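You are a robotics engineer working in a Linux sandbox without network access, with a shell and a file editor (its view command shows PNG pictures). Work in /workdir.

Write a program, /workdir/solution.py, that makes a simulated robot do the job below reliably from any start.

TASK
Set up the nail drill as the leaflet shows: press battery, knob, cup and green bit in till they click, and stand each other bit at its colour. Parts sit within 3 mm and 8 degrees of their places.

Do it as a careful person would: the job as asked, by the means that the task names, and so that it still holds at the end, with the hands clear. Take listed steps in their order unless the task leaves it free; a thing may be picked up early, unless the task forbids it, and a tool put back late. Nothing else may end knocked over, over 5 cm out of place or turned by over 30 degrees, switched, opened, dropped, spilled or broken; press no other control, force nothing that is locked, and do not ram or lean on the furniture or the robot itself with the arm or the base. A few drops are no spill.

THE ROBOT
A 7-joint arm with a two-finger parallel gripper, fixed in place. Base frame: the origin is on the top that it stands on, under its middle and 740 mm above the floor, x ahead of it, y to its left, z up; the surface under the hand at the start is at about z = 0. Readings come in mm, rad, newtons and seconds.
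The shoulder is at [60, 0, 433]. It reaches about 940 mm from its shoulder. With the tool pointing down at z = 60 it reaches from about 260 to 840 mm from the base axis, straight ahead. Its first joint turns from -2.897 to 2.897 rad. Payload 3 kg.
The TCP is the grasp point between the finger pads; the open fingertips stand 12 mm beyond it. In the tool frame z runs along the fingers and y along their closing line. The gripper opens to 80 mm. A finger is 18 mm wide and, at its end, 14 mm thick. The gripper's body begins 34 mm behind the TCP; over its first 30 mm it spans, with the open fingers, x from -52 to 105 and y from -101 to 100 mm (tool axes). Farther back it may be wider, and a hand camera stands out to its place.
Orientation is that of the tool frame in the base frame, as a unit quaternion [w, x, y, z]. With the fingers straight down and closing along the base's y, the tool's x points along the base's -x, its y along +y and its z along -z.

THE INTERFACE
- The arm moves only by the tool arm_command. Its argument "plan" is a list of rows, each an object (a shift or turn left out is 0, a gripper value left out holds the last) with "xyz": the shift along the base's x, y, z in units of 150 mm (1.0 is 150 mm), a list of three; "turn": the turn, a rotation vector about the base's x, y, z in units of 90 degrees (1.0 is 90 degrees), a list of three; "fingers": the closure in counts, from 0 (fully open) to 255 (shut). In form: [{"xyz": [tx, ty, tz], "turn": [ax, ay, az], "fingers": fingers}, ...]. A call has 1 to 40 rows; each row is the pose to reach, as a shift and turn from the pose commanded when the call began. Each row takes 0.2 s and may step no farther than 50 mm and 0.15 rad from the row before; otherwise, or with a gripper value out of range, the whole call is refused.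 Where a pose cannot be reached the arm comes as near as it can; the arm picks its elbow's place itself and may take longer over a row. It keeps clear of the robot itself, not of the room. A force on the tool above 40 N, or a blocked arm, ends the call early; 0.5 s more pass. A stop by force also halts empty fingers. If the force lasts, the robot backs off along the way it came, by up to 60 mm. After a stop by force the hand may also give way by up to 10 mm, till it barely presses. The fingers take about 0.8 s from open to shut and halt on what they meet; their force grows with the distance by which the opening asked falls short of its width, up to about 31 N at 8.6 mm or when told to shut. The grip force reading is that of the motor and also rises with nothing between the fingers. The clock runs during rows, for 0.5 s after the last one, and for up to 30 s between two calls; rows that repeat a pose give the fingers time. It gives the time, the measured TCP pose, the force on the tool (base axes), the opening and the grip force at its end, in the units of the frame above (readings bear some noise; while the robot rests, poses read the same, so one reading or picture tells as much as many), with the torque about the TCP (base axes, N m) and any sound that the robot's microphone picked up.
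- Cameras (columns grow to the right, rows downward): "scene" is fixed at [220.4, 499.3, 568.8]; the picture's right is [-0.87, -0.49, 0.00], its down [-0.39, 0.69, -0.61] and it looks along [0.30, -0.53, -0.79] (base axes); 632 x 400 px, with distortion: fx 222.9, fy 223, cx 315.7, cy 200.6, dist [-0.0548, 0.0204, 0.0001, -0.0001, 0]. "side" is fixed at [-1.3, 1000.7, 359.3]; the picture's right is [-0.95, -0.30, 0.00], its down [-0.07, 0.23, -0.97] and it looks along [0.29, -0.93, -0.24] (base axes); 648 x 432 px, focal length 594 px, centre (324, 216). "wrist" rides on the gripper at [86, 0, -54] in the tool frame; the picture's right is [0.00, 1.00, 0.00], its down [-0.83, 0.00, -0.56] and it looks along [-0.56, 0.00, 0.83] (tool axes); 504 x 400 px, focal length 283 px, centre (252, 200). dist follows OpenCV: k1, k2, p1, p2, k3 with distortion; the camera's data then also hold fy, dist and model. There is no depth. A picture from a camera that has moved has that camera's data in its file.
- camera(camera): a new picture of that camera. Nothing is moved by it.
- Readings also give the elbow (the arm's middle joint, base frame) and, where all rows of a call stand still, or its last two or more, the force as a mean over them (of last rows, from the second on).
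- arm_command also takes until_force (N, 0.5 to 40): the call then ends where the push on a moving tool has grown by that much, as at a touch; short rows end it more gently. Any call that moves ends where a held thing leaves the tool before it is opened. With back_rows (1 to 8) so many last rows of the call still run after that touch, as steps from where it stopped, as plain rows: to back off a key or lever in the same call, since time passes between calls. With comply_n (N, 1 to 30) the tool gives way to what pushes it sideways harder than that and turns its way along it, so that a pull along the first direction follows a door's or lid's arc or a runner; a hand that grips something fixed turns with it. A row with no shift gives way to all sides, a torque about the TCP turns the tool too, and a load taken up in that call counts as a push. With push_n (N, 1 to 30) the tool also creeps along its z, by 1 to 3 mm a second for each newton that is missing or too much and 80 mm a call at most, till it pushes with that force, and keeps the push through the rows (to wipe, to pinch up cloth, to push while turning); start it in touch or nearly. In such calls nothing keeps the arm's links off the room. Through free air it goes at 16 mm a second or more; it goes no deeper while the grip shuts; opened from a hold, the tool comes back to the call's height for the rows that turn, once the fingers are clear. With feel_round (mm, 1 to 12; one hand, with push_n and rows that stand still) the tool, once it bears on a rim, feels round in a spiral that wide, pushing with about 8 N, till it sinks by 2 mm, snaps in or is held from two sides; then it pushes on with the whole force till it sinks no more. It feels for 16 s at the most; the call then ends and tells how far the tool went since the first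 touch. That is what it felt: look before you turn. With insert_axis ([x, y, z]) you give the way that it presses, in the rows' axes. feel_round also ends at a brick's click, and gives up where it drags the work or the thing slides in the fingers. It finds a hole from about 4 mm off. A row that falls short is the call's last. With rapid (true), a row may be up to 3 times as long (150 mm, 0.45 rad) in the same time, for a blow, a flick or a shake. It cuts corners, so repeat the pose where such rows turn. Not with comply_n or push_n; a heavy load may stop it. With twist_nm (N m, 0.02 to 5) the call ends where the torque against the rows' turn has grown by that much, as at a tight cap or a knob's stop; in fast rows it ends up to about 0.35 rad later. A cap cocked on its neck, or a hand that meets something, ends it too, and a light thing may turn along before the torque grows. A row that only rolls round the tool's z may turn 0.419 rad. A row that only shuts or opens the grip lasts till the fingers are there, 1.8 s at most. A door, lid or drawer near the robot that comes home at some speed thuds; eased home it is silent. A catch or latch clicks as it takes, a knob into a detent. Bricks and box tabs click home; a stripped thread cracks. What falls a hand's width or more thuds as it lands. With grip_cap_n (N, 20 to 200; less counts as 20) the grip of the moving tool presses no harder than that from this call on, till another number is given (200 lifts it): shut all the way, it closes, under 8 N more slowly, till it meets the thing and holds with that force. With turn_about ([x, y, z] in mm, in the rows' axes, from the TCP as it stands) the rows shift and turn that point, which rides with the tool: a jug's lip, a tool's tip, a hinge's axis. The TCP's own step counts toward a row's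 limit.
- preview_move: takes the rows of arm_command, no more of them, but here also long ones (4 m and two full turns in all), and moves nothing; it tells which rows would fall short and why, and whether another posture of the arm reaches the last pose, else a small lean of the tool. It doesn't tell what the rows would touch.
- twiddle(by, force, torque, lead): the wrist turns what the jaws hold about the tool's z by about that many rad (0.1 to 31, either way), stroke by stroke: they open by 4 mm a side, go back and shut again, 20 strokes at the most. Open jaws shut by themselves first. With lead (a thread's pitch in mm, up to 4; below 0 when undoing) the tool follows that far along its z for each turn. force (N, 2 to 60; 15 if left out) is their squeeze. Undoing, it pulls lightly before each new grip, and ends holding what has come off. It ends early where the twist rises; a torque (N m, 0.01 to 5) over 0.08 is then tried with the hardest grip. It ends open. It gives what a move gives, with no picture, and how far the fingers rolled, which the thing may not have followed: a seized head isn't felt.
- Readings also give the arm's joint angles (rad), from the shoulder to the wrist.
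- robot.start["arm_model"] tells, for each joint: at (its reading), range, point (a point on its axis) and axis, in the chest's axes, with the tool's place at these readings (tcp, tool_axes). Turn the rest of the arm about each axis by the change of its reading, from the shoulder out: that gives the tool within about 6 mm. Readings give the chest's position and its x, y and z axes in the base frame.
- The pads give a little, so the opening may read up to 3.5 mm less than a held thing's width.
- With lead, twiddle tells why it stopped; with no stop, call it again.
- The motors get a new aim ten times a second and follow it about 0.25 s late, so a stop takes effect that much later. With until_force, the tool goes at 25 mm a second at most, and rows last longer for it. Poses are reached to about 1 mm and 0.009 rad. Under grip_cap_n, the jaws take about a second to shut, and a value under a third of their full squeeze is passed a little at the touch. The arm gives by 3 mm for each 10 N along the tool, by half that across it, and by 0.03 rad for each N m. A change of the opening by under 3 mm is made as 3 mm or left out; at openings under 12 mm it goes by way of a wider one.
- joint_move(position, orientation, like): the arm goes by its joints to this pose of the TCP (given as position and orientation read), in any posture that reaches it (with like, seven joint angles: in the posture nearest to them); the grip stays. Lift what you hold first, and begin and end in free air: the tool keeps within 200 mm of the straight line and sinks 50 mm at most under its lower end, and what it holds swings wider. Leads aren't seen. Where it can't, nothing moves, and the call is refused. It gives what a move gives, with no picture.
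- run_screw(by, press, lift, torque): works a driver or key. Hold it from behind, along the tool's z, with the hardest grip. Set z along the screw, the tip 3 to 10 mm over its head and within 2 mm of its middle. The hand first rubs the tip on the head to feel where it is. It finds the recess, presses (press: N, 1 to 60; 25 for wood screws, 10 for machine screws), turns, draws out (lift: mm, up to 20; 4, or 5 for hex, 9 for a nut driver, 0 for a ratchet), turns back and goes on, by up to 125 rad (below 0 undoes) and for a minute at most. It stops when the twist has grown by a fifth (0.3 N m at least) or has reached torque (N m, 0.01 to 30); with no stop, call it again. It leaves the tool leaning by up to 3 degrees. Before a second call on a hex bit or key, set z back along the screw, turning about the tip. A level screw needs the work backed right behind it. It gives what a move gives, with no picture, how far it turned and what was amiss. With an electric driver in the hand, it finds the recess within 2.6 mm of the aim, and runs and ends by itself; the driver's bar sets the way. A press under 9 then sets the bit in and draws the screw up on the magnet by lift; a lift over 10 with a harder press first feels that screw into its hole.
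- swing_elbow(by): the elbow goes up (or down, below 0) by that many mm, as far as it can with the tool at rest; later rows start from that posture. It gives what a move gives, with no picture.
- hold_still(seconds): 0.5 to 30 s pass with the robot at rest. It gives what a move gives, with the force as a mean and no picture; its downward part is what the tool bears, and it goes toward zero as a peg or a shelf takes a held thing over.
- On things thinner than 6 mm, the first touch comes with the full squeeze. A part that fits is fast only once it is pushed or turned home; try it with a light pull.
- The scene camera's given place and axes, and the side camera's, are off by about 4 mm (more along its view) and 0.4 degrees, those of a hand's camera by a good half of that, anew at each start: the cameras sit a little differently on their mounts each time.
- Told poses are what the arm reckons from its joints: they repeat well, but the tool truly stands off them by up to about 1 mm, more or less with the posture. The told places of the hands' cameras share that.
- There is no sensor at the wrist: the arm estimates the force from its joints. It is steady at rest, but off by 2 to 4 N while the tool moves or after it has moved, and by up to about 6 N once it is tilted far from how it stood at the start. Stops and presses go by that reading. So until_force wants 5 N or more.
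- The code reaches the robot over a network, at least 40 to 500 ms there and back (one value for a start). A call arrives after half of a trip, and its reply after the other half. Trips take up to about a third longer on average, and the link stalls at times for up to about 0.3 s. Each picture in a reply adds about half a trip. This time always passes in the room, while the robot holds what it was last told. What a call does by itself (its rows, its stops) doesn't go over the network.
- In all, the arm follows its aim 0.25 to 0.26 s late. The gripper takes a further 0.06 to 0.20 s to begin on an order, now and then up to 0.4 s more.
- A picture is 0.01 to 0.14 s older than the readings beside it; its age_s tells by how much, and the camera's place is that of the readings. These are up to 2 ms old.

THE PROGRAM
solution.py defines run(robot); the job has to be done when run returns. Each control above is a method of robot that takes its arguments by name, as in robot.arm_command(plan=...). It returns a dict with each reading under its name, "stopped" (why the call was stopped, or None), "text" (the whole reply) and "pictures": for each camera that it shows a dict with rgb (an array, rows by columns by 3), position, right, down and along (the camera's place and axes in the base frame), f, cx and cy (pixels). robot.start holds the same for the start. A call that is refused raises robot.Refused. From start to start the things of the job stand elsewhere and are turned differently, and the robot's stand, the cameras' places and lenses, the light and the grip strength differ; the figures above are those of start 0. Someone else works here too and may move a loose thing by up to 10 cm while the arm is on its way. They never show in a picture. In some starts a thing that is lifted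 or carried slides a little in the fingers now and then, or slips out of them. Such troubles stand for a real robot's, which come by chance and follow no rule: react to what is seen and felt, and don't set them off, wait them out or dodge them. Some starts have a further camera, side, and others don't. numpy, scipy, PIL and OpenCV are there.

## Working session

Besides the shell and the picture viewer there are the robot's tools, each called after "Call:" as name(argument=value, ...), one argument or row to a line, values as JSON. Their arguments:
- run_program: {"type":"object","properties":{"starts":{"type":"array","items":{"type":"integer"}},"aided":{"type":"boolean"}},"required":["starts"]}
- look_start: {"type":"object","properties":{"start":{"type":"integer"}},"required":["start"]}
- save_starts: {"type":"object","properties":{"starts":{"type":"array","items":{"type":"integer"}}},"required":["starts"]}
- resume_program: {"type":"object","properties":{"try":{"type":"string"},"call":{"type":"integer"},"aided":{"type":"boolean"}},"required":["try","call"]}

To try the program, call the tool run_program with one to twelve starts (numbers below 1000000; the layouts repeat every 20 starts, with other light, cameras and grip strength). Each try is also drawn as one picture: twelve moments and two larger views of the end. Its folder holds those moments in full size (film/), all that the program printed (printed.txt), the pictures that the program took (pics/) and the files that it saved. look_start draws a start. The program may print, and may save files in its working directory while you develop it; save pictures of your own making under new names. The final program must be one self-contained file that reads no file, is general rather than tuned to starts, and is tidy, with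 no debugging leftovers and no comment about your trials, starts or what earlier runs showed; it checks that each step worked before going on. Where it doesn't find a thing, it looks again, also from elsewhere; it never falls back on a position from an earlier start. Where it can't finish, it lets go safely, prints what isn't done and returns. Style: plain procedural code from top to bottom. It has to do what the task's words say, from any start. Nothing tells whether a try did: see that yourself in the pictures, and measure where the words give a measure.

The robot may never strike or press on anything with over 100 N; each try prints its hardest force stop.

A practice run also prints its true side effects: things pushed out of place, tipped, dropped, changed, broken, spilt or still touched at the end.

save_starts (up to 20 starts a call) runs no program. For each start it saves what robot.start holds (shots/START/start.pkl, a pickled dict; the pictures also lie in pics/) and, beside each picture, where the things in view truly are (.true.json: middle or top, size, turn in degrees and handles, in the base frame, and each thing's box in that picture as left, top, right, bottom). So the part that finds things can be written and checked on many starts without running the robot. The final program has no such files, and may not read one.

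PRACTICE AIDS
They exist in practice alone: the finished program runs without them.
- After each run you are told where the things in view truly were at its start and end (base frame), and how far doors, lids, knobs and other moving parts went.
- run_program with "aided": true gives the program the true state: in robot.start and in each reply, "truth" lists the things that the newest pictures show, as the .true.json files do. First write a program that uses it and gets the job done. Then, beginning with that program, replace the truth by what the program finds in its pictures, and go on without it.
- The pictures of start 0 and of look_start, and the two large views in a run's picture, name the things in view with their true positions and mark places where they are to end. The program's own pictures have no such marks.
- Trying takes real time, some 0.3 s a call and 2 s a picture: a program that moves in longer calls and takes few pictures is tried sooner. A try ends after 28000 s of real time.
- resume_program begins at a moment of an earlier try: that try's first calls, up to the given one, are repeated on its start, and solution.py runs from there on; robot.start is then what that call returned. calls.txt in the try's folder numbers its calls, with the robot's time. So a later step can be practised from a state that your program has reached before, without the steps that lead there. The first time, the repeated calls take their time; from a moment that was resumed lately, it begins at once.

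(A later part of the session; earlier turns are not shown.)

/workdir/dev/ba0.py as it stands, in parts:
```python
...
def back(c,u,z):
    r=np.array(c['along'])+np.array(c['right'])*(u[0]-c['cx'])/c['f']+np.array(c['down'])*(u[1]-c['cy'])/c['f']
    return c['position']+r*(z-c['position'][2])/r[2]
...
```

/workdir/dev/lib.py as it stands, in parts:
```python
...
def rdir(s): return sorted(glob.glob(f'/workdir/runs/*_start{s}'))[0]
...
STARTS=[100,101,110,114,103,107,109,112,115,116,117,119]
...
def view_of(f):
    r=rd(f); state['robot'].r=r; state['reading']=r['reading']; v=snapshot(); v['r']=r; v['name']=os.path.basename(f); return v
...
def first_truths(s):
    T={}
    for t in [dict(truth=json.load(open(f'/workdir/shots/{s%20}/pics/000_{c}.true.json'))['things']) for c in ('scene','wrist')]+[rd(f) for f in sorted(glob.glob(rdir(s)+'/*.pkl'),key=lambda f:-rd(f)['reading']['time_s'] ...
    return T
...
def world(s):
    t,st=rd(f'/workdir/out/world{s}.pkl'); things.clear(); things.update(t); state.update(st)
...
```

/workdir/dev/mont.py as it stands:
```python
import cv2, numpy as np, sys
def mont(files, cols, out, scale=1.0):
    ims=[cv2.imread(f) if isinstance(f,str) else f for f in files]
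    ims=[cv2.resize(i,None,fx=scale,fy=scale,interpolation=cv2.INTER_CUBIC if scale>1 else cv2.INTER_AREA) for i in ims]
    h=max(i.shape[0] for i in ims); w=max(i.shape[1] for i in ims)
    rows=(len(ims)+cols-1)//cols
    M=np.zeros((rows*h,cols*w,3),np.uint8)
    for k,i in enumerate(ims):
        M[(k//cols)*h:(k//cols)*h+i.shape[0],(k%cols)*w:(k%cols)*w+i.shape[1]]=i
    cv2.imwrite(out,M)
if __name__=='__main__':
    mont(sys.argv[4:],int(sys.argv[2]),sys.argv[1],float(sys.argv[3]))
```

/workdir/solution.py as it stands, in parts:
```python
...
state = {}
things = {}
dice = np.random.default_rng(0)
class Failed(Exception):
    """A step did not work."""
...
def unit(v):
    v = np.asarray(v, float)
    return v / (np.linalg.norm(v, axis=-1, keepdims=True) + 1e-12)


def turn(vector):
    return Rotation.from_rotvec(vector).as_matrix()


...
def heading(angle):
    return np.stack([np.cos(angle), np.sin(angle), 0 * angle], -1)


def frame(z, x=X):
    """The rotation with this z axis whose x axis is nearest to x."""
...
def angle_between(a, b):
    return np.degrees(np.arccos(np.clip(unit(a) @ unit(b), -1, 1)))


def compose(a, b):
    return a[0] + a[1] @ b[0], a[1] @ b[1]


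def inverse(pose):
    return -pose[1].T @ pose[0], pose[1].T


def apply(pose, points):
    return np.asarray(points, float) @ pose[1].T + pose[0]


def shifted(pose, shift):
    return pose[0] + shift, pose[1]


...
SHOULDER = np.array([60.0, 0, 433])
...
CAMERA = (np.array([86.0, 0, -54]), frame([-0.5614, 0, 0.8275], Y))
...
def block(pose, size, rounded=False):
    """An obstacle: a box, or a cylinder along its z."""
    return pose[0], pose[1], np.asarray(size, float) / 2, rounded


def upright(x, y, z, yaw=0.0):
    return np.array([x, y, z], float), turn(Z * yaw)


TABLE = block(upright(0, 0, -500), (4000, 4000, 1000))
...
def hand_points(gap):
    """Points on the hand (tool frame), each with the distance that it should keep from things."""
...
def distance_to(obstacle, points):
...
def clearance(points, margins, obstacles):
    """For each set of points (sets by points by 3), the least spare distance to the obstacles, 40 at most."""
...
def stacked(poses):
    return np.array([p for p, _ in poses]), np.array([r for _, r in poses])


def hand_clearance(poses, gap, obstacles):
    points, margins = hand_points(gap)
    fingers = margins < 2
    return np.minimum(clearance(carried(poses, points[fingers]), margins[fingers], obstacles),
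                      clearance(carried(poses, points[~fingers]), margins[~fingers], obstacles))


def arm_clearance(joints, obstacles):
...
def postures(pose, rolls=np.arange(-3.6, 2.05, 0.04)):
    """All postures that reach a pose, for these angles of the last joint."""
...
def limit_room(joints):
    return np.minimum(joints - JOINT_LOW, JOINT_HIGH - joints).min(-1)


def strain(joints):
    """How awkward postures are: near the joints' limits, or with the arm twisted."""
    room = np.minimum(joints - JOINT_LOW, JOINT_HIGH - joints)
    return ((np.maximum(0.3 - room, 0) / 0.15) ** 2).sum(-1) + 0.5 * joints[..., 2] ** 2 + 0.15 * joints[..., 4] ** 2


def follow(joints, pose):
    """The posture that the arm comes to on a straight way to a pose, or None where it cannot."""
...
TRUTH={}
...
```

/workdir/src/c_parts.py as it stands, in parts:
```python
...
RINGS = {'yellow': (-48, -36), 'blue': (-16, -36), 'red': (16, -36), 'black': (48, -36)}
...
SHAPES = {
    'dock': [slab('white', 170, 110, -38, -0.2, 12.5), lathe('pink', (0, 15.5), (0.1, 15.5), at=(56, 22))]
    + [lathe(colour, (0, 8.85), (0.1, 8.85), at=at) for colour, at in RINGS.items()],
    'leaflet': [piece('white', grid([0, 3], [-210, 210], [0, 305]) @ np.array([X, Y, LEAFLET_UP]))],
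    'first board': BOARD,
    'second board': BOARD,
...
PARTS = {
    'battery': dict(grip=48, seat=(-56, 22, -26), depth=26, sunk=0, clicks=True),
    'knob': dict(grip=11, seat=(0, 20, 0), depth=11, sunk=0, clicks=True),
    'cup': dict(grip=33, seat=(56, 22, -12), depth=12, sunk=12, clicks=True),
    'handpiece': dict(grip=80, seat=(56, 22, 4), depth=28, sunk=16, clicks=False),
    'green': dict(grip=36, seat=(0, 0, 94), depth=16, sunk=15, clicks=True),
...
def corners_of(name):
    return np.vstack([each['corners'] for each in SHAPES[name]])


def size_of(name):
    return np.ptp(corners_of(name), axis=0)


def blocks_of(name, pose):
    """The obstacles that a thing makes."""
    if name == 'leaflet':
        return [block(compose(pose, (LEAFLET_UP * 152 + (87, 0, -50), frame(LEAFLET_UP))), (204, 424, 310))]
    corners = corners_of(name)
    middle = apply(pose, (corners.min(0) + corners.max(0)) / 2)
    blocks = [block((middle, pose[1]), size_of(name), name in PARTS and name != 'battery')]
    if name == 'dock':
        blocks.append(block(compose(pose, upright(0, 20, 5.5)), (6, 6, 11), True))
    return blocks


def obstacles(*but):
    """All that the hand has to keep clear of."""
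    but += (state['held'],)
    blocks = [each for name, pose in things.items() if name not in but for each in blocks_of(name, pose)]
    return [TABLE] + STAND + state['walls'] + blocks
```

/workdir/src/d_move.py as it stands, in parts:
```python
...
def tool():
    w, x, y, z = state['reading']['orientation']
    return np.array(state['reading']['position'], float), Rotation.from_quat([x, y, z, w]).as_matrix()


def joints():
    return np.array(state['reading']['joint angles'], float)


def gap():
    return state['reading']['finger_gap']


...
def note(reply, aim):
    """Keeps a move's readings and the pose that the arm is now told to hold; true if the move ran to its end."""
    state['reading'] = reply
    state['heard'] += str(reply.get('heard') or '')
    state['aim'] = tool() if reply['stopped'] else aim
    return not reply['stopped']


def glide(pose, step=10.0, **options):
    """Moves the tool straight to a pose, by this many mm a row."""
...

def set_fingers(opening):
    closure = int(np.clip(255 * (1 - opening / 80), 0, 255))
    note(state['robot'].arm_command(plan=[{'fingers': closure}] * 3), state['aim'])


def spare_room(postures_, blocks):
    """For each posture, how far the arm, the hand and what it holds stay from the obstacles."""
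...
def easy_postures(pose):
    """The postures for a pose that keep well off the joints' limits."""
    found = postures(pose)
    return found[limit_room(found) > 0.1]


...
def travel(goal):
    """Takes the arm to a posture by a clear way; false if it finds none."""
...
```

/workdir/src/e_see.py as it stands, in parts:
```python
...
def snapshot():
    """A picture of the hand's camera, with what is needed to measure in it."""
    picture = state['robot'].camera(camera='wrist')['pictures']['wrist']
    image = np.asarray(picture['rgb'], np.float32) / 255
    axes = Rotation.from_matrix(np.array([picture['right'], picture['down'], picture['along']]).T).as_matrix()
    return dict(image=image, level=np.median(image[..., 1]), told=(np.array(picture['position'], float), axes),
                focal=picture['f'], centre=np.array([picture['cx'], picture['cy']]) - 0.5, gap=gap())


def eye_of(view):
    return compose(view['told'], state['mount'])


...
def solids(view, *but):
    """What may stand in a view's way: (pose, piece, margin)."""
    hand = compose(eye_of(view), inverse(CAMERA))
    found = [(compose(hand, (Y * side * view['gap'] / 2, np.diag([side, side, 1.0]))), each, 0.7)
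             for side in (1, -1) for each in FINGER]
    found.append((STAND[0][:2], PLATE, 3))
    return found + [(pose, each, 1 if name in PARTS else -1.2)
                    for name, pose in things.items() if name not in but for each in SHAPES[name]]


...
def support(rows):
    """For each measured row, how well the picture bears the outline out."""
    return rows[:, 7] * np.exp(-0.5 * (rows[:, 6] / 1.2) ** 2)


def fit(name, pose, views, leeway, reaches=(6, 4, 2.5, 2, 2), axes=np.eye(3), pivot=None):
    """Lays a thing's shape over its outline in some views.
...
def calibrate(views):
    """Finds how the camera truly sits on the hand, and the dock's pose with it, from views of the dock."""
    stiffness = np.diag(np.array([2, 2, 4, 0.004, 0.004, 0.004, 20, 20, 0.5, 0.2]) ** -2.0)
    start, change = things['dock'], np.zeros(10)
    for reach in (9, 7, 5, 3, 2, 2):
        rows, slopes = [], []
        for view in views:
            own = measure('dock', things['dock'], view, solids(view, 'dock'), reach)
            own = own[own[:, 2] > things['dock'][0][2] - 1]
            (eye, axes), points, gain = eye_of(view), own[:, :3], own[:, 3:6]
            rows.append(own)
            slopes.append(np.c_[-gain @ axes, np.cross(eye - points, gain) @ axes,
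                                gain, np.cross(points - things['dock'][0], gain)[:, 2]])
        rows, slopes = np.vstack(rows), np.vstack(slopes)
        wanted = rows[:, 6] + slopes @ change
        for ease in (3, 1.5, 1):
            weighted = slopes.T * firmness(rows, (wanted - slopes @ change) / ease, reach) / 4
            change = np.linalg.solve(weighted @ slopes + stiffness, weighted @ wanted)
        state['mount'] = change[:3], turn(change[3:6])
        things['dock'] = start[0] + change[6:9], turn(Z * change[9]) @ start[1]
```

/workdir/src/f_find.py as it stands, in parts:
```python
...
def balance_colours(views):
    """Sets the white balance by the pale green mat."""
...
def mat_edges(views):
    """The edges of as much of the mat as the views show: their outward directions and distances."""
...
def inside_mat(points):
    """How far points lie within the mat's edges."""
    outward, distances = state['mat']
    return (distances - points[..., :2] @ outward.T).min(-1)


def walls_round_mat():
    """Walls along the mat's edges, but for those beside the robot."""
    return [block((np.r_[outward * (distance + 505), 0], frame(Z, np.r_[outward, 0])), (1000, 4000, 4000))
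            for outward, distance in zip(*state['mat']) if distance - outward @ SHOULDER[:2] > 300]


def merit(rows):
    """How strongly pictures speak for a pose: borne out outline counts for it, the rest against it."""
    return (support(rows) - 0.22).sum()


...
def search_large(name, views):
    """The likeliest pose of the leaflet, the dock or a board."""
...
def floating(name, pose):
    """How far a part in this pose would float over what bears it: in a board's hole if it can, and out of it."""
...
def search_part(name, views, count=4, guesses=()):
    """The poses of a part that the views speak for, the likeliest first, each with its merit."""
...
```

```bash
cd /workdir; python - <<'EOF'
p='src/c_parts.py'; s=open(p).read()
s=s.replace("""    but += (state['held'],)
""","")
s=s.replace('''def blocks_of(''','''def middle_of(name, pose):
    corners = corners_of(name)
    return apply(pose, (corners.min(0) + corners.max(0)) / 2)


def base_of(name):
    return 'handpiece' if name == 'green' else 'dock'


def seat_of(name):
    return compose(things[base_of(name)], upright(*PARTS[name]['seat']))


def blocks_of(''')
s=s.replace("""    corners = corners_of(name)
    middle = apply(pose, (corners.min(0) + corners.max(0)) / 2)
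    blocks = [block((middle, pose[1]), size_of""","""    blocks = [block((middle_of(name, pose), pose[1]), size_of""")
open(p,'w').write(s)

p='src/d_move.py'; s=open(p).read()
s=s.replace("""    state['aim'] = tool() if reply['stopped'] else aim
""","""    state['aim'] = tool() if reply['stopped'] else aim
    if state['held'] and gap() < 2:
        name, state['held'] = state['held'], None
        raise Failed(f'the {name} slipped out of the fingers')
""")
s=s.replace('''def set_fingers(''','''def feel_to(pose, step=5.0, force=8):
    """Moves the tool straight to a pose, with care; it has to arrive."""
    glide(pose, step, until_force=force)
    if np.linalg.norm(tool()[0] - pose[0]) > 2.5:
        raise Failed('the hand was held up on its way')


def backed(pose, distance):
    return shifted(pose, -pose[1][:, 2] * distance)


def set_fingers(''')
open(p,'w').write(s)

p='src/e_see.py'; s=open(p).read()
s=s.replace("""    return dict(image=image, level=np.median(image[..., 1]), told=(np.array(picture['position'], float), axes),
                focal=picture['f'], centre=np.array([picture['cx'], picture['cy']]) - 0.5, gap=gap())
""","""    return dict(image=image, level=np.median(image[..., 1]), told=(np.array(picture['position'], float), axes),
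                focal=picture['f'], centre=np.array([picture['cx'], picture['cy']]) - 0.5, gap=gap(),
                held={state['held']: compose(tool(), state['hold'])} if state['held'] else {})
""")
s=s.replace("""                    for name, pose in things.items() if name not in but for each in SHAPES[name]]""",
"""                    for name, pose in {**things, **view['held']}.items() if name not in but for each in SHAPES[name]]""")
s=s.replace("""    start, change = things['dock'], np.zeros(10)
""","""    start, change, state['mount'] = things['dock'], np.zeros(10), upright(0, 0, 0)
""")
open(p,'w').write(s)
EOF
cat > src/g_look.py <<'EOF'


# ---------------------------------------------------------------- looking about

def camera_pose(eye, along, down):
    """The tool's pose that has its camera at a place, looking one way."""
    return compose((eye, frame(along, np.cross(down, along))), inverse(CAMERA))


def overview(azimuth, radius=215, height=490, lean=0.33):
    """A picture from high above the mat, in a list that is empty if the arm cannot get there."""
    outward = heading(np.radians(azimuth))
    eye = SHOULDER * (1, 1, 0) + radius * outward + height * Z
    found = easy_postures(camera_pose(eye, lean * outward - Z, outward))
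    return [snapshot()] if len(found) and travel(found[strain(found).argmin()]) else []


def first_survey():
    """Pictures of the whole mat. They also tell the colours' balance and where walls may be."""
    views = [view for azimuth in state['azimuths'] for view in overview(azimuth)]
    if not views:
        raise Failed('the arm could not rise to look about')
    balance_colours(views)
    for farther in ((-55, -90, -125), (85, 120)):
        for azimuth in farther:
            state['mat'] = mat_edges(views)
            if inside_mat(SHOULDER + 430 * heading(np.radians(azimuth))) < 0:
                break
            views += overview(azimuth)
            state['azimuths'].append(azimuth)
    state['mat'] = mat_edges(views)
    state['walls'] = walls_round_mat()
    return views


def survey():
    """Pictures of the whole mat, from other places each time."""
    if not state['walls']:
        return first_survey()
    return [view for azimuth in sorted(state['azimuths']) for view in
            overview(azimuth + dice.uniform(-12, 12), dice.uniform(190, 290), dice.uniform(440, 500), dice.uniform(0.1, 0.35))]


def views_of(point, distance, count, *but):
    """Pictures of a place from different sides, past all but these things."""
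    views, blocks, screens = [], obstacles(), obstacles(*but)
    for _ in range(count):
        choices = []
        for _ in range(250):
            sides, farther = heading(dice.uniform(0, 2 * np.pi, 2)), dice.uniform() ** 2
            along = unit(sides[0] * dice.uniform(0.2, 1) - Z)
            eye = point - along * distance * (1 + farther)
            found = easy_postures(camera_pose(eye, along, sides[1]))
            if len(found) and clearance(np.linspace(point - 25 * along, eye, 20)[None], np.full(20, 6), screens)[0] > 0:
                alike = sum(max(0, 1 - angle_between(along, eye_of(view)[1][:, 2]) / 50) for view in views)
                costs = strain(found) + 0.1 * ((found - joints()) ** 2).sum(1) + 6 * alike + 4 * farther
                choices.append((costs.min(), found[costs.argmin()]))
        for _, posture in sorted(choices, key=lambda each: each[0]):
            if spare_room(posture[None], blocks)[0] > 20 and travel(posture):
                views.append(snapshot())
                break
    if not views:
        raise Failed('the camera could not get near')
    return views


def is_gone(name, views):
    """Whether views show that a thing is no longer where it was."""
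    rows = fit(name, things[name], views, (2, 2, 0.3, 1, 1, 1), (5, 3, 2))[1]
    return len(rows) > 25 and support(rows).mean() < 0.15


def lose(name):
    things.pop(name)
    state['lost'] = True
    raise Failed(f'the {name} is not where it was')


def look():
    """A picture that has to agree with what is known of the things in it."""
    view = snapshot()
    for name in things:
        if state['alarms'].count(name) < 3 and is_gone(name, [view]):
            state['alarms'].append(name)
            lose(name)
    return view


def refine(name, views):
    """Improves the pose of a thing that rests at a known height."""
    leeway, pivot = (2, 2, 0.3, 2, 2, 2), None
    if name in MARKS:
        leeway = 4, 4, 0.2, 0.01, 0.01, 2
    elif name in state['seated']:
        leeway, pivot = (0.4, 0.4, 0.3, 1.5, 1.5, 1), np.zeros(3)
    pose, rows = fit(name, things[name], views, leeway, pivot=pivot)
    if len(rows) < 12 or support(rows).mean() < 0.2:
        lose(name)
    things[name] = pose


def settled(name, pose, views):
    """A part's pose put at the very height where it rests."""
    heights = floating(name, pose)
    height = heights[abs(heights).argmin()]
    if abs(height) > 4:
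        return pose
    if pose[1][2, 2] < 0.985:
        return fit(name, shifted(pose, -Z * height), views, (2, 2, 0.3, 3, 3, 3))[0]
    middle, rotation = SHAPES[name][0]['middle'], frame(Z, pose[1][:, 0])
    pose = apply(pose, middle) - middle, rotation
    heights = floating(name, pose)
    lean = 2 if name in RINGS else 0.3
    return fit(name, shifted(pose, -Z * heights[abs(heights).argmin()]), views, (2, 2, 0.2, lean, lean, 3))[0]


def inspect(name, guess):
    """Looks closely at where a part seems to be; true if it is found there or near by."""
    for _ in range(2):
        things[name] = guess
        views = views_of(middle_of(name, guess), 130 + 0.6 * size_of(name)[2], 2, name)
        found = search_part(name, views, 2, [guess])
        if found and found[0][0] > 18:
            things[name] = settled(name, found[0][1], views)
            if not any(is_gone(name, [view]) for view in views):
                return True
        found = search_part(name, views[-1:], 2)
        if not found or found[0][0] < 12:
            break
        guess = found[0][1]
    del things[name]
    return False


def measure_dock():
    """Measures the dock from near by. The first time, this also tells how the camera sits on the hand."""
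    views = views_of(things['dock'][0], 190, 2 if state['calibrated'] else 6, 'dock', *state['seated'])
    if not state['calibrated']:
        calibrate(views)
    refine('dock', views)
    if any(is_gone('dock', [view]) for view in views):
        lose('dock')
    state['calibrated'] = True
    return views


def take_stock():
    """Finds all things whose places are not known, or no longer right."""
    views = survey()
    for name in [name for name in things if is_gone(name, views)]:
        del things[name]
    moved = [name for name in MARKS if name not in things]
    for name in moved:
        things[name] = search_large(name, views)
    if 'dock' in moved:
        for name in state['seated']:
            things[name] = seat_of(name)
    state['seated'] = [name for name in state['seated'] if name in things]
    guesses = {}
    for name in ('handpiece', 'cup', 'battery', 'knob', 'green', 'red', 'blue', 'yellow', 'black'):
        if name not in things and name != state['held']:
            guesses[name] = [pose for _, pose in search_part(name, views)]
            things.update({name: pose for pose in guesses[name][:1]})
    try:
        if 'dock' in moved:
            measure_dock()
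            for name in state['seated']:
                things[name] = seat_of(name)
        for name in set(moved) - {'dock'}:
            things[name] = fit(name, things[name], views, (5, 5, 0.2, 0.01, 0.01, 2))[0]
        for name in list(guesses):
            any(inspect(name, guess) for guess in guesses[name][:3])
            del guesses[name]
    finally:
        for name in guesses:
            things.pop(name, None)
    state['lost'] = False
EOF
cat > src/h_plan.py <<'EOF'


# ---------------------------------------------------------------- choosing grasps

PAD = 4 * Z
STAND_OFF = 60
HOVER = 22


def holds(name):
    """The ways to hold a part (its pose in the tool's frame), each with what speaks against it, the best first."""
    for slant in (0, 15, -15, 30, -30, 45, -45, 60, -60, 75, -75, 90, -90):
        axis = turn(Y * np.radians(slant)) @ -Z
        for roll in (0, np.pi / 2) if name == 'battery' else (0,):
            rotation = frame(axis, np.cross(Y, axis)) @ turn(Z * roll)
            hold = PAD - axis * PARTS[name]['grip'], rotation
            if apply(hold, corners_of(name))[:, 2].min() > -29:
                yield abs(slant) / 20 + max(-slant, 0) / 20 + roll, hold


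def width_in(name, hold):
    return np.ptp(apply(hold, corners_of(name))[:, 1])


def stances(name, pose, hold, opening):
    """The tool's poses that have a part in this hold, raised where the fingers would meet what it lies on."""
    rolls = np.arange(24) * np.pi / 12
    rotation = frame(pose[1][:, 2], Z)
    if name == 'battery':
        rolls, rotation = (0, np.pi), pose[1]
    floor, grip = apply(pose, corners_of(name))[:, 2].min(), apply(pose, Z * PARTS[name]['grip'])
    points, margins = hand_points(opening)
    for roll in rolls:
        stance = compose((pose[0], rotation @ turn(Z * roll)), inverse(hold))
        stance = shifted(stance, Z * max(0, floor + 1.2 - apply(stance, points[margins < 2])[:, 2].min()))
        in_pad = apply(inverse(stance), grip)
        if abs(in_pad[0]) < 6.5 and in_pad[2] < 9.3:
            yield stance


def route(poses, blocks):
    """A posture for the first pose from which the arm goes straight on through the others: (cost, posture)."""
    found = easy_postures(poses[0])
    if not len(found):
        return np.inf, None
    costs = strain(found) + 0.1 * np.maximum(20 - arm_clearance(found, blocks), 0)
    best = np.inf, None
    for _ in range(3):
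        path = [found[costs.argmin()]]
        for pose in poses[1:]:
            path.append(None if path[-1] is None else follow(path[-1], pose))
        if path[-1] is not None and limit_room(np.array(path)).min() > 0.03:
            spare = arm_clearance(np.array(path), blocks).min()
            if spare > 0:
                cost = strain(np.array(path)).max() + 0.1 * max(20 - spare, 0)
                best = min(best, (cost, path[0]), key=lambda each: each[0])
        costs[abs(found - path[0]).max(1) < 0.4] = np.inf
    return best


def best_stance(name, pose, hold, rise, taking):
    """How the hand best takes a part at a pose, or leaves it there: (cost, tool's pose, posture to begin in, opening).

    The empty hand comes or goes along its fingers; the part goes straight up or comes straight down by rise.
    """
    blocks, best = obstacles(name), (np.inf, None, None, None)
    for play, handicap in ((14, 0), (7, 3)):
        opening = width_in(name, hold) + play
        options = list(stances(name, pose, hold, opening))
        if not options or best[0] < handicap:
            continue
        poses = stacked(options)
        shifts = [-poses[1][:, :, 2] * back for back in (0, 10, 25, 40, STAND_OFF)] + [Z * rise * share for share in (0.3, 0.6, 1)]
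        spares = np.min([hand_clearance((poses[0] + shift, poses[1]), opening, blocks) for shift in shifts], 0)
        ranked = []
        for stance, spare in zip(options, spares):
            found = postures(stance) if spare > 0 else []
            if len(found):
                crowding = handicap + 0.4 * max(10 - spare, 0)
                ranked.append((crowding + strain(found).min(), crowding, stance))
        for least, crowding, stance in sorted(ranked, key=lambda each: each[0]):
            if least < best[0] - 0.3:
                cost, posture = route([backed(stance, STAND_OFF), stance, shifted(stance, Z * rise)][::1 if taking else -1], blocks)
                best = min(best, (cost + crowding + state['shyness'] * dice.uniform(), stance, posture, opening),
                           key=lambda each: each[0])
    return best


def lift_for(name):
    return PARTS[name]['sunk'] + 25


def plan_pick(name, pose, goal):
    """How to take a part from a pose so that it can be left at another, as best_stance gives it; None if no way."""
    best = np.inf, None
    for cost, hold in holds(name):
        if cost < best[0]:
            taking = best_stance(name, pose, hold, lift_for(name), True)
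            if cost + taking[0] < best[0]:
                cost += taking[0] + best_stance(name, goal, hold, PARTS[name]['depth'] + HOVER, False)[0]
                best = min(best, (cost, taking), key=lambda each: each[0])
    return best[1]


def free_places(name, count):
    """Poses for a part to rest in on the open mat."""
    spots_ = SHOULDER * (1, 1, 0) + heading(dice.uniform(-2, 2, 600)) * dice.uniform(280, 520, (600, 1))
    room = np.min([distance_to(each, spots_ + 20 * Z) for each in obstacles(name) if each is not TABLE], 0)
    room = np.minimum(room, inside_mat(spots_) - 30)
    order = np.argsort(0.1 * np.linalg.norm(spots_ - tool()[0], axis=1) - np.minimum(room, 130))
    for index, spot in enumerate(spots_[order[:count]]):
        level = heading(dice.uniform(0, 2 * np.pi, 1))[0]
        rotation = frame(Z, level) if name in ('battery', 'knob') and index % 2 == 0 else frame(level, np.cross(Z, level))
        pose = spot - rotation @ SHAPES[name][0]['middle'], rotation
        yield shifted(pose, -Z * apply(pose, corners_of(name))[:, 2].min())
EOF
cat > src/i_job.py <<'EOF'


# ---------------------------------------------------------------- taking and placing

def go_to(posture):
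    if posture is None or not travel(posture):
        raise Failed('the arm found no way')


def measure_hold(view):
    """Finds how the held part sits in the fingers now."""
    name, hand = state['held'], tool()
    pivot, tried = apply(inverse(state['hold']), PAD), []
    for slide in (0, -4, 4, -9, 9):
        for swivel in (0, -0.2, 0.2, -0.45, 0.45):
            rotation = turn(Y * swivel) @ state['hold'][1]
            start = compose(hand, (PAD - rotation @ (pivot + Z * slide), rotation))
            pose, rows = fit(name, start, [view], (1, 0.4, 1.5, 1.5, 2.5, 1), axes=hand[1], pivot=pivot)
            tried.append((merit(rows) * (0.85 if tried else 1), pose, rows))
    _, pose, rows = max(tried, key=lambda each: each[0])
    if len(rows) < 12 or support(rows).mean() < 0.2:
        raise Failed(f'the {name} is not seen in the fingers')
    state['hold'] = compose(inverse(hand), pose)


def pick(name, plan):
    """Takes a part and lifts it clear."""
    _, grasp, posture, opening = plan
    set_fingers(opening)
    go_to(posture)
    start, grip = state['aim'], Z * PARTS[name]['grip']
    try:
        for distance in (25, 0, 0):
            before = apply(things[name], grip)
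            refine(name, [look()])
            grasp = shifted(grasp, (apply(things[name], grip) - before) * (1, 1, 0))
            feel_to(backed(grasp, distance))
        set_fingers(0)
        position, rotation = compose(inverse(tool()), things[name])
        width = width_in(name, (position, rotation))
        if not 0.5 * width < gap() < width + 3:
            lose(name)
    except Failed:
        set_fingers(opening)
        glide(start, 5, until_force=10)
        raise
    squared = frame(rotation[:, 2] * (1, 0, 1), rotation[:, 0])
    state['held'], state['hold'] = name, ((position + rotation @ grip) * (1, 0, 1) - squared @ grip, squared)
    del things[name]
    feel_to(shifted(state['aim'], Z * lift_for(name)), 4, 12)
    measure_hold(look())


def let_go(opening):
    """Eases off, opens the fingers and draws them back."""
    name = state['held']
    glide(shifted(state['aim'], Z * (tool()[0] - state['aim'][0])[2]), 2)
    things[name], state['held'] = compose(tool(), state['hold']), None
    set_fingers(opening)
    glide(backed(state['aim'], STAND_OFF), 6, until_force=12)


def over_seat(name, height):
    """The tool's pose that has the held part this high over its seat, turned as little as can be."""
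    seat = seat_of(name)
    rotation = state['aim'][1] @ state['hold'][1]
    if name == 'battery':
        rotation = frame(Z, seat[1][:, 0] * (seat[1][:, 0] @ rotation[:, 0]))
    return compose((apply(seat, Z * height), frame(seat[1][:, 2], rotation[:, 0])), inverse(state['hold']))


def push_in(name):
    """Lowers the held part into its seat and presses it home; false if it lands beside the way in."""
    part, goal, axis = PARTS[name], over_seat(name, 0), seat_of(name)[1][:, 2]
    idle, state['heard'] = np.array(state['reading']['force']), ''
    glide(shifted(goal, -axis), 1.5, until_force=6)
    for _ in range(part['depth'] + 25):
        push, left = (state['reading']['force'] - idle) @ axis, (tool()[0] - goal[0]) @ axis
        if left > part['depth'] - 3 and push > 8:
            return False
        if part['clicks'] and ('snap' in state['heard'] or 'click' in state['heard']):
            return True
        if not part['clicks'] and push > (5 if left < 3 else 12):
            return True
        if push > 33 or left < -8:
            break
        glide(shifted(state['aim'], -axis), 1)
    raise Failed(f'the {name} would not go home')


def check_seated(name, views):
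    """Makes sure that a part sits in its place."""
    seat = seat_of(name)
    pose, rows = fit(name, seat, views, (0.5, 0.5, 4, 2, 2, 2), pivot=np.zeros(3))
    if len(rows) < 12 or support(rows).mean() < 0.2:
        raise Failed(f'the {name} is not seen in its place')
    if np.linalg.norm(pose[0] - seat[0]) > 3 or angle_between(pose[1][:, 2], seat[1][:, 2]) > 8:
        raise Failed(f'the {name} does not sit right')
    return seat[0], pose[1]


def place(name):
    """Brings the held part to its seat, puts it in and lets go of it."""
    depth = PARTS[name]['depth']
    _, _, posture, opening = best_stance(name, seat_of(name), state['hold'], depth + HOVER, False)
    go_to(posture)
    try:
        for height in (12, 4, 3):
            view = look()
            refine(base_of(name), [view])
            measure_hold(view)
            feel_to(over_seat(name, depth + height), 3)
        for attempt in range(4):
            if push_in(name):
                break
            glide(shifted(state['aim'], Z * 1.5))
            view = look()
            refine(base_of(name), [view])
            measure_hold(view)
            tip = compose(tool(), state['hold'])[0]
            sight = tip - eye_of(view)[0]
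            error = sight * (seat_of(name)[0][2] + depth - tip[2]) / sight[2] + dice.normal(0, 0.3 * attempt, 3) * (1, 1, 0)
            state['hold'] = shifted(state['hold'], error @ tool()[1])
            glide(shifted(state['aim'], Z * 5), 3)
            feel_to(over_seat(name, depth + 2), 2)
        else:
            raise Failed(f'the {name} did not find its way in')
        if not PARTS[name]['clicks']:
            check_seated(name, [look()])
    except Failed:
        if state['held']:
            glide(shifted(state['aim'], Z * (depth + 10)), 3, until_force=15)
        raise
    let_go(opening)
    try:
        things[name] = check_seated(name, [snapshot()])
    except Failed:
        lose(name)
    state['seated'].append(name)


def put_down(name, places):
    """Lays the held part on the mat, in the first of these poses that the hand can bring it to."""
    for pose in places:
        _, stance, posture, opening = best_stance(name, pose, state['hold'], 40, False)
        if posture is not None and travel(posture):
            glide(shifted(stance, -Z * 8), 2, until_force=6)
            let_go(opening)
            inspect(name, things[name])
            return
    raise Failed(f'there was no place to put the {name} down')


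def install(name):
    """One try at getting a part from wherever it is into its place."""
    if state['lost'] or (name not in things and name != state['held']):
        take_stock()
    if base_of(name) not in things or (name not in things and name != state['held']):
        raise Failed(f'the {name} or its place was not found')
    if not state['held']:
        plan = plan_pick(name, things[name], seat_of(name))
        if plan is None:
            for pose in free_places(name, 16):
                plan = plan_pick(name, things[name], pose)
                if plan and plan_pick(name, pose, seat_of(name)):
                    pick(name, plan)
                    put_down(name, [pose])
                    break
            plan = name in things and plan_pick(name, things[name], seat_of(name))
        if not plan:
            raise Failed(f'the hand cannot get at the {name}')
        pick(name, plan)
    place(name)


def run(robot):
    state.update(robot=robot, reading=robot.start, heard='', held=None, hold=None, walls=[], azimuths=[50, 15, -20],
                 mount=upright(0, 0, 0), calibrated=False, lost=True, alarms=[], seated=[], shyness=0)
    state['aim'] = tool()
    glide(shifted(tool(), Z * (430 - tool()[0][2]) - 40 * unit((tool()[0] - SHOULDER) * (1, 1, 0))), 30)
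    failures = dict.fromkeys(PARTS, 0)
    while len(state['seated']) < len(PARTS):
        waiting = [name for name in PARTS if name not in state['seated']]
        name = state['held'] or (min(waiting, key=failures.get) if waiting[0] in RINGS else waiting[0])
        if failures[name] >= 5:
            break
        state['shyness'] = failures[name]
        try:
            install(name)
        except (Failed, robot.Refused) as trouble:
            print(f'{name}: {trouble}')
            failures[name] += 1
    if state['held']:
        put_down(state['held'], free_places(state['held'], 30))
    overview(15)
    waiting = [name for name in PARTS if name not in state['seated']]
    print('Not done: ' + ', '.join(waiting) if waiting else 'The nail drill is set up.')
EOF
cat > dev/x_debug.py <<'EOF'


# ---- development wrapper (not part of the final program)
import pickle,time,traceback
np.set_printoptions(suppress=True,linewidth=170,precision=1)
LOG=open('log.txt','w'); COUNT=[0]; TRUTH={}
def log(*a): print(f"{state['reading']['time_s']:.0f}s",*a,file=LOG,flush=True)
NAMES={44:'black',46:'yellow',47:'red',48:'blue',49:'green'}
def tname(t):
    n=t['name']
    if 'polishing' in n: return NAMES[int(t['size'][2])]
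    if 'knob' not in n and 'drill' not in n and 'handpiece' not in n: return None
    for k in ('battery','knob','cup','handpiece','dock','leaflet','board'):
        if k in n: return k
class Spy:
    def __init__(s,r): s.r=r; s.n=0
    def __getattr__(s,k):
        f=getattr(s.r,k)
        if k in('start','Refused'): return f
        def g(**kw):
            s.n+=1
            try: r=f(**kw)
            except s.r.Refused as e: log('  REFUSED',k,e); raise
            if k=='camera':
                for t in r.get('truth') or []:
                    if tname(t): TRUTH[tname(t)]=t
            elif r['stopped'] or r.get('heard'): log('  ',k,'call',s.n,'stopped:',r['stopped'],'heard:',r.get('heard'),'F',r['force'],'at',r['position'],'gap',r['finger_gap'])
            return r
        return g
_snapshot=snapshot
def snapshot():
    v=_snapshot(); COUNT[0]+=1; v['n']=COUNT[0]
    w=dict(v,image=(v['image']*255+.5).astype(np.uint8))
    pickle.dump((w,dict(things),{k:x for k,x in state.items() if k not in('robot','reading')},{k:x for k,x in state['reading'].items() if k!='pictures'},dict(TRUTH)),open(f'v{COUNT[0]:03d}.pkl','wb'))
    return v
def err(name,pose):
    t=TRUTH.get(name)
    if not t: return ''
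    c=middle_of(name,pose) if name!='dock' else pose[0]-Z*14
    return f"err {c-t['centre']} tilt {angle_between(pose[1][:,2],Z):.0f}:{t['tilt']}"
def hold_text():
    h=state['hold']; n=state['held']
    return f"grip@{apply(h,Z*PARTS[n]['grip'])} tip@{h[0]} slant {np.degrees(np.arctan2(-h[1][0,2],-h[1][2,2])):.1f} side {np.degrees(np.arcsin(h[1][1,2])):.1f} gap {gap()} {err(n,compose(tool(),h))}"
def wrap(name,after=None):
    f=globals()[name]
    def g(*a,**k):
        t=time.process_time()
        try: r=f(*a,**k)
        except Exception as e: log(name,a[0] if a and isinstance(a[0],str) else '','RAISED',repr(e),'v',COUNT[0],'call',state['robot'].n); raise
        log(name,a[0] if a and isinstance(a[0],str) else '',f'v{COUNT[0]} c{state["robot"].n} cpu{time.process_time()-t:.0f}',after(r,*a) if after else '')
        return r
    globals()[name]=g
wrap('inspect',lambda r,n,g:(r,err(n,things[n]) if r else g[0]))
wrap('take_stock'); wrap('survey',lambda r:state['azimuths']); wrap('measure_dock',lambda r:f"{state['mount'][0]} {err('dock',things['dock'])}")
wrap('refine',lambda r,n,v:f"{things[n][0]} {err(n,things[n])}"); wrap('measure_hold',lambda r,v:hold_text())
wrap('plan_pick',lambda r,n,p,g:r and f"cost {r[0]:.1f} tool z {r[1][1][:,2]} at {r[1][0]} open {r[3]:.0f} q {r[2]}")
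wrap('push_in',lambda r,n:f"{r} left {(tool()[0]-over_seat(n,0)[0])} F {state['reading']['force']} {state['heard']}")
wrap('check_seated',lambda r,n,v:err(n,r)); wrap('pick'); wrap('place'); wrap('put_down')
_run=run
def run(robot):
    try: _run(Spy(robot))
    except Exception: traceback.print_exc(file=LOG); print('CRASH',traceback.format_exc()[-600:])
    print('cpu',round(time.process_time()),'pictures',COUNT[0]); LOG.close()
EOF
cat > dev/build.sh <<'EOF'
#!/bin/bash
cd /workdir
if [ "$1" = final ]; then cat src/*.py > solution.py; else cat src/*.py dev/x_debug.py > solution.py; fi
python -m py_compile solution.py && wc -l solution.py
EOF
chmod +x dev/build.sh; dev/build.sh
cat > dev/t9.py <<'EOF'
exec(open('/workdir/dev/lib.py').read())
state.update(shyness=0,seated=[])
for s in [int(a) for a in sys.argv[1:]] or STARTS:
    world(s); v=view_of(rdir(s)+'/s0.pkl'); state['walls']=walls_round_mat(); out=[]; T=first_truths(s)
    for n in PARTS:
        if n not in things or np.linalg.norm(middle_of(n,things[n])-T[n]['centre'])>60: things[n]=T[n]['pose']
    for n in PARTS:
        t0=time.time(); p=plan_pick(n,things[n],seat_of(n))
        if p:
            h=compose(inverse(p[1]),things[n]); q=best_stance(n,seat_of(n),h,PARTS[n]['depth']+HOVER,False)
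            out.append(f"{n[:4]} b{np.degrees(np.arctan2(-h[1][0,2],-h[1][2,2])):.0f} {p[0]:.1f}+{q[0]:.1f} {time.time()-t0:.0f}s")
        else: out.append(n+' NONE')
        things[n]=seat_of(n)
    print(s,' | '.join(out),flush=True)
EOF
(python dev/t9.py 100 101 110 114 103 107 > out/a.txt 2>&1 &  python dev/t9.py 109 112 115 116 117 119 > out/b.txt 2>&1; wait); cat out/a.txt out/b.txt
```

```text
1439 solution.py
100 batt b-0 0.0+0.3 0s | knob b0 3.4+3.8 3s | cup NONE | hand b30 0.0+0.2 1s | gree b30 0.4+0.2 2s | blac b15 0.9+0.9 1s | red b15 0.5+0.0 1s | blue b30 6.1+2.9 2s | yell b-0 0.6+0.1 0s
101 batt b-0 0.0+0.2 0s | knob b0 3.2+3.8 2s | cup b-0 0.0+0.9 1s | hand b15 0.0+1.1 1s | gree b30 0.6+0.4 2s | blac b15 0.9+1.1 2s | red b15 0.0+0.0 1s | blue NONE | yell b0 0.5+0.1 0s
110 batt b0 0.0+0.0 0s | knob b-0 3.4+3.6 2s | cup b-0 0.0+0.8 1s | hand b30 0.0+0.1 1s | gree b30 0.4+0.1 2s | blac b15 1.1+1.6 1s | red b15 0.2+0.2 1s | blue NONE | yell b-0 0.4+0.2 0s
114 batt b-0 0.0+0.0 0s | knob b-0 3.4+3.6 2s | cup b-0 0.0+0.8 1s | hand b30 0.0+0.0 1s | gree b30 1.2+0.1 1s | black NONE | red b15 0.4+0.0 1s | blue NONE | yell b-0 0.7+0.0 0s
103 batt b0 0.0+0.5 0s | knob b0 3.5+3.3 2s | cup NONE | hand b-0 0.0+0.0 0s | gree b15 1.0+0.0 1s | blac b15 0.9+1.6 1s | red b-0 0.8+1.8 1s | blue b-45 2.8+4.6 2s | yell b0 0.9+0.8 2s
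107 batt b0 0.0+0.5 0s | knob b-0 3.5+3.8 2s | cup NONE | hand b30 0.0+0.0 2s | gree b30 0.5+0.1 1s | black NONE | red b-0 0.7+1.5 1s | blue b30 4.9+3.7 2s | yell b-0 0.6+1.2 1s
109 batt b0 0.0+0.7 0s | knob b-0 3.6+3.5 3s | cup b-45 3.3+0.2 2s | hand b-0 0.0+0.1 0s | gree b30 1.2+0.0 1s | black NONE | red b0 0.7+0.8 2s | blue NONE | yell b-0 0.6+0.8 1s
112 batt b0 0.0+0.0 0s | knob b-0 3.5+3.4 2s | cup b-75 6.5+0.3 1s | hand b15 0.0+0.0 1s | gree b15 1.5+0.1 1s | blac b15 0.6+0.9 2s | red b15 0.1+0.0 1s | blue b15 1.4+1.9 2s | yell b0 0.6+0.1 0s
115 batt b15 0.3+1.6 1s | knob b-0 3.1+4.1 3s | cup NONE | hand b30 0.0+0.0 2s | gree b30 0.7+0.2 2s | blac b15 0.7+1.9 2s | red b-0 0.7+3.0 1s | blue b15 2.5+7.3 3s | yell b-0 0.6+2.1 2s
116 batt b-0 0.0+0.8 0s | knob b-0 4.2+4.3 3s | cup b15 0.0+1.4 1s | hand b45 0.0+0.9 2s | gree b-45 0.1+1.3 2s | black NONE | red b30 0.0+0.8 2s | blue b-30 5.3+2.2 2s | yell b-0 0.5+0.8 1s
117 batt b0 0.0+0.0 0s | knob b0 3.5+3.3 2s | cup b-0 0.0+0.1 0s | hand b-0 0.0+0.6 1s | gree b15 0.7+0.2 0s | black NONE | red b15 0.2+0.5 1s | blue NONE | yell b0 0.5+0.3 1s
119 batt b-0 0.7+1.0 0s | knob b0 4.5+3.9 2s | cup b0 0.0+0.4 0s | hand b15 0.0+0.0 1s | gree b15 0.0+0.1 1s | blac b15 0.1+0.9 1s | red b0 0.2+0.9 0s | blue b-30 4.8+3.5 2s | yell b-0 0.0+1.0 0s
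```

```bash
cd /workdir; cat > dev/t10.py <<'EOF'
exec(open('/workdir/dev/lib.py').read())
state.update(shyness=0,seated=[])
for a in sys.argv[1:]:
    s,name=a.split(':'); s=int(s)
    world(s); v=view_of(rdir(s)+'/s0.pkl'); state['walls']=walls_round_mat(); T=first_truths(s)
    for n in PARTS:
        if n==name: break
        things[n]=seat_of(n)
    print(a,things[name][0],things[name][1][:,2],'seat',seat_of(name)[0],'low',apply(things[name],corners_of(name))[:,2].min())
    B=obstacles(name); names=['table','plate','pole','ped','l0','l1','l2']+['wall']*len(state['walls'])+[k for k in things if k!=name for _ in blocks_of(k,things[k])]
    for c,h in holds(name):
        o=f"  b{np.degrees(np.arctan2(-h[1][0,2],-h[1][2,2])):.0f}"
        for pose,rise,tk in((things[name],lift_for(name),True),(seat_of(name),PARTS[name]['depth']+HOVER,False)):
            op=width_in(name,h)+7; S=list(stances(name,pose,h,op))
            if not S: o+=' | no stance'; continue
            sp=np.array([np.minimum(hand_clearance(stacked(S),op,[b]),hand_clearance(stacked([backed(x,30) for x in S]),op,[b])) for b in B]); m=sp.min(0); k=m.argmax()
            o+=f" | free {(m>0).sum()}/{len(S)} best {m[k]:.1f} {names[sp[:,k].argmin()]} ik {sum(len(postures(x))>0 for x,y in zip(S,m) if y>0)} cost {best_stance(name,pose,h,rise,tk)[0]:.1f}"
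        if 'no stance | ' not in o and 'free 0' not in o.split('|')[1] or o.split()[0] in('b45','b-75','b60','b90'): print(o)
EOF
python dev/t10.py 100:cup 103:cup 107:cup 107:black 101:blue 110:blue 116:black
```

```text
100:cup [474.63 444.04  14.53] [ 0.46  0.89 -0.01] seat [267.56 161.14  27.72] low -0.6321489670270939
  b45 | free 1/7 best 2.7 table ik 0 cost inf | free 4/24 best 9.2 knob ik 4 cost 0.8
  b60 | free 1/7 best 3.8 table ik 1 cost 2.6 | free 0/24 best -8.7 table ik 0 cost inf
  b75 | free 1/10 best 0.5 leaflet ik 1 cost 3.8 | free 0/24 best -37.6 table ik 0 cost inf
  b-75 | free 1/10 best 0.5 leaflet ik 1 cost 3.8 | free 0/24 best -10.2 battery ik 0 cost inf
  b90 | free 0/16 best -7.4 leaflet ik 0 cost inf | free 0/24 best -60.2 table ik 0 cost inf
103:cup [394.09 543.97  26.75] [ 0.95 -0.09 -0.3 ] seat [387.46 246.83  27.78] low -0.34340827009518904
  b45 | free 0/9 best -16.6 table ik 0 cost inf | free 10/24 best 9.8 dock ik 10 cost 0.1
  b60 | free 0/16 best -3.8 leaflet ik 0 cost inf | free 0/24 best -8.7 table ik 0 cost inf
  b75 | free 1/10 best 3.6 leaflet ik 1 cost 3.0 | free 0/24 best -37.6 table ik 0 cost inf
  b-75 | free 0/10 best -2.2 table ik 0 cost inf | free 2/24 best 7.2 dock ik 2 cost inf
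  b90 | free 1/4 best 7.4 table ik 1 cost 1.0 | free 0/24 best -60.2 table ik 0 cost inf
  b-90 | free 1/4 best 7.4 table ik 1 cost 1.0 | free 0/24 best -3.0 dock ik 0 cost inf
107:cup [391.88 454.5   14.  ] [ 1.    0.09 -0.  ] seat [331.4  124.08  27.29] low -0.9004429449955378
  b45 | free 1/7 best 1.0 leaflet ik 1 cost inf | free 16/24 best 9.8 dock ik 15 cost 0.1
  b60 | free 1/7 best 1.7 leaflet ik 1 cost 3.3 | free 0/24 best -9.2 table ik 0 cost inf
  b75 | free 1/10 best 4.4 table ik 1 cost 2.3 | free 0/24 best -38.1 table ik 0 cost inf
  b-75 | free 1/10 best 4.4 table ik 1 cost 2.3 | free 3/24 best 6.3 dock ik 3 cost inf
  b90 | free 1/16 best 4.9 table ik 1 cost 2.0 | free 0/24 best -60.7 table ik 0 cost inf
  b-90 | free 1/16 best 4.9 table ik 1 cost 2.0 | free 0/24 best -15.0 first board ik 0 cost inf
107:black [240.71  10.9    1.89] [-0.88  0.47  0.1 ] seat [274.5  110.25  21.29] low -0.8091347369724602
  b45 | free 0/3 best -48.7 l1 ik 0 cost inf | free 0/24 best -1.8 first board ik 0 cost inf
  b60 | free 0/3 best -50.8 l1 ik 0 cost inf | free 0/24 best -12.7 table ik 0 cost inf
  b-75 | free 0/3 best -24.4 ped ik 0 cost inf | free 1/24 best 2.5 dock ik 1 cost inf
  b90 | free 0/14 best -7.7 blue ik 0 cost inf | free 0/24 best -64.2 table ik 0 cost inf
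101:blue [216.04 -69.08   9.8 ] [ 0.98 -0.14 -0.17] seat [404.24 -23.17  21.16] low -1.2582537390477775
  b45 | free 0/5 best -23.0 dock ik 0 cost inf | free 2/24 best 3.8 dock ik 2 cost 2.5
  b60 | free 0/7 best -19.0 dock ik 0 cost inf | free 0/24 best -15.3 table ik 0 cost inf
  b-75 | free 0/14 best -22.8 dock ik 0 cost inf | free 2/24 best 2.2 red ik 2 cost 6.2
  b90 | free 0/4 best -6.8 plate ik 0 cost inf | free 0/24 best -66.8 table ik 0 cost inf
110:blue [ 149.91 -120.49   -3.74] [-0.4  -0.32  0.86] seat [384.81 -56.4   22.02] low -4.308069649634493
  b45 | free 0/24 best -15.1 table ik 0 cost inf | free 1/24 best 2.3 red ik 1 cost 6.4
  b60 | free 0/24 best -16.0 first board ik 0 cost inf | free 0/24 best -14.4 table ik 0 cost inf
  b-75 | free 0/24 best -15.8 first board ik 0 cost inf | free 2/24 best 2.3 red ik 2 cost 6.3
  b90 | free 0/24 best -42.5 table ik 0 cost inf | free 0/24 best -65.9 table ik 0 cost inf
116:black [174.36 -76.87   0.71] [0.91 0.39 0.14] seat [229.47 152.41  21.04] low -0.8580345538845295
  b45 | free 0/3 best -1.9 red ik 0 cost inf | free 0/24 best -2.2 second board ik 0 cost inf
  b60 | free 0/3 best -17.9 plate ik 0 cost inf | free 0/24 best -12.9 table ik 0 cost inf
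  b-75 | free 0/3 best -7.6 l1 ik 0 cost inf | free 1/24 best 0.5 second board ik 1 cost inf
  b90 | free 0/14 best -27.3 l1 ik 0 cost inf | free 0/24 best -64.4 table ik 0 cost inf
```

Call:
run_program(
  starts=[202,205],
  aided=true,
)

```text
start 202: the program ran to its end; ended at 534 s after 347 calls; force stops 0; side effects: none; picture: runs/011_start202/film.png
truly, at the start (base frame, mm): nail drill dock middle [312.0, 194.0, 26.0], turned 147.0 degrees; drill handpiece middle [321.0, 390.0, 59.0], turned 87.0 degrees; polishing bit middle [314.0, -135.0, 28.0], turned 91.0 degrees; polishing bit middle [192.0, -57.0, 29.0], turned 91.0 degrees; polishing bit middle [351.0, -53.0, 29.0], turned 91.0 degrees; polishing bit middle [285.0, 23.0, 5.0], turned -87.0 degrees; drill battery pack middle [205.0, 467.0, 49.0], turned -73.0 degrees; speed knob middle [226.0, 390.0, 29.0], turned 87.0 degrees; handpiece cup middle [321.0, 465.0, 30.0], turned 87.0 degrees; polishing bit middle [229.0, -136.0, 30.0], turned 91.0 degrees; nail drill parts board middle [273.0, -95.0, 10.0], turned -89.0 degrees; nail drill leaflet middle [576.0, 179.0, 133.0], turned -90.0 degrees
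truly, at the end (base frame, mm): nail drill dock middle [312.0, 194.0, 26.0], turned 147.0 degrees; drill handpiece middle [321.0, 390.0, 59.0], turned 87.0 degrees; polishing bit middle [314.0, -135.0, 28.0], turned 91.0 degrees; polishing bit middle [192.0, -57.0, 29.0], turned 91.0 degrees; polishing bit middle [351.0, -53.0, 29.0], turned 91.0 degrees; polishing bit middle [285.0, 23.0, 5.0], turned -87.0 degrees; drill battery pack middle [347.0, 145.0, 44.0], turned 147.0 degrees; speed knob middle [301.0, 177.0, 49.0], turned 117.0 degrees; handpiece cup middle [321.0, 465.0, 30.0], turned 87.0 degrees; polishing bit middle [229.0, -136.0, 30.0], turned 91.0 degrees; nail drill leaflet middle [576.0, 179.0, 133.0], turned -90.0 degrees; nail drill parts board middle [273.0, -95.0, 10.0], turned -89.0 degrees
battery: the battery or its place was not found
battery: the hand cannot get at the battery
knob: the second board is not where it was
knob: the battery is not where it was
knob: the black is not where it was
battery: the battery or its place was not found
battery: the battery or its place was not found
battery: the battery or its place was not found
Not done: battery, cup, handpiece, green, black, red, blue, yellow
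cpu 123 pictures 109

start 205: the program ran to its end; ended at 314 s after 202 calls; force stops 0; side effects: none; picture: runs/011_start205/film.png
truly, at the start (base frame, mm): nail drill dock middle [315.0, 203.0, 26.0], turned -43.0 degrees; drill handpiece middle [340.0, 383.0, 59.0], turned 90.0 degrees; polishing bit middle [320.0, -114.0, 28.0], turned 95.0 degrees; polishing bit middle [194.0, -44.0, 29.0], turned 95.0 degrees; polishing bit middle [352.0, -30.0, 29.0], turned 95.0 degrees; polishing bit middle [273.0, -37.0, 27.0], turned 95.0 degrees; drill battery pack middle [220.0, 453.0, 49.0], turned -70.0 degrees; speed knob middle [245.0, 378.0, 29.0], turned 90.0 degrees; handpiece cup middle [427.0, 398.0, 15.0], turned 76.0 degrees; polishing bit middle [235.0, -120.0, 30.0], turned 95.0 degrees; nail drill parts board middle [280.0, 418.0, 10.0], turned -90.0 degrees
truly, at the end (base frame, mm): nail drill dock middle [315.0, 203.0, 26.0], turned -43.0 degrees; drill handpiece middle [340.0, 383.0, 59.0], turned 90.0 degrees; polishing bit middle [320.0, -114.0, 28.0], turned 95.0 degrees; polishing bit middle [194.0, -44.0, 29.0], turned 95.0 degrees; polishing bit middle [352.0, -30.0, 29.0], turned 95.0 degrees; polishing bit middle [273.0, -37.0, 27.0], turned 95.0 degrees; drill battery pack middle [289.0, 257.0, 43.0], turned -43.0 degrees; speed knob middle [328.0, 217.0, 49.0], turned 67.0 degrees; handpiece cup middle [427.0, 398.0, 15.0], turned 76.0 degrees; polishing bit middle [235.0, -120.0, 30.0], turned 95.0 degrees; nail drill leaflet middle [556.0, 45.0, 133.0], turned -97.0 degrees; nail drill parts board middle [277.0, -77.0, 10.0], turned -85.0 degrees
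cup: the hand cannot get at the cup
cup: the hand cannot get at the cup
cup: the hand cannot get at the cup
cup: the hand cannot get at the cup
cup: the hand cannot get at the cup
Not done: cup, handpiece, green, black, red, blue, yellow
cpu 114 pictures 49
```

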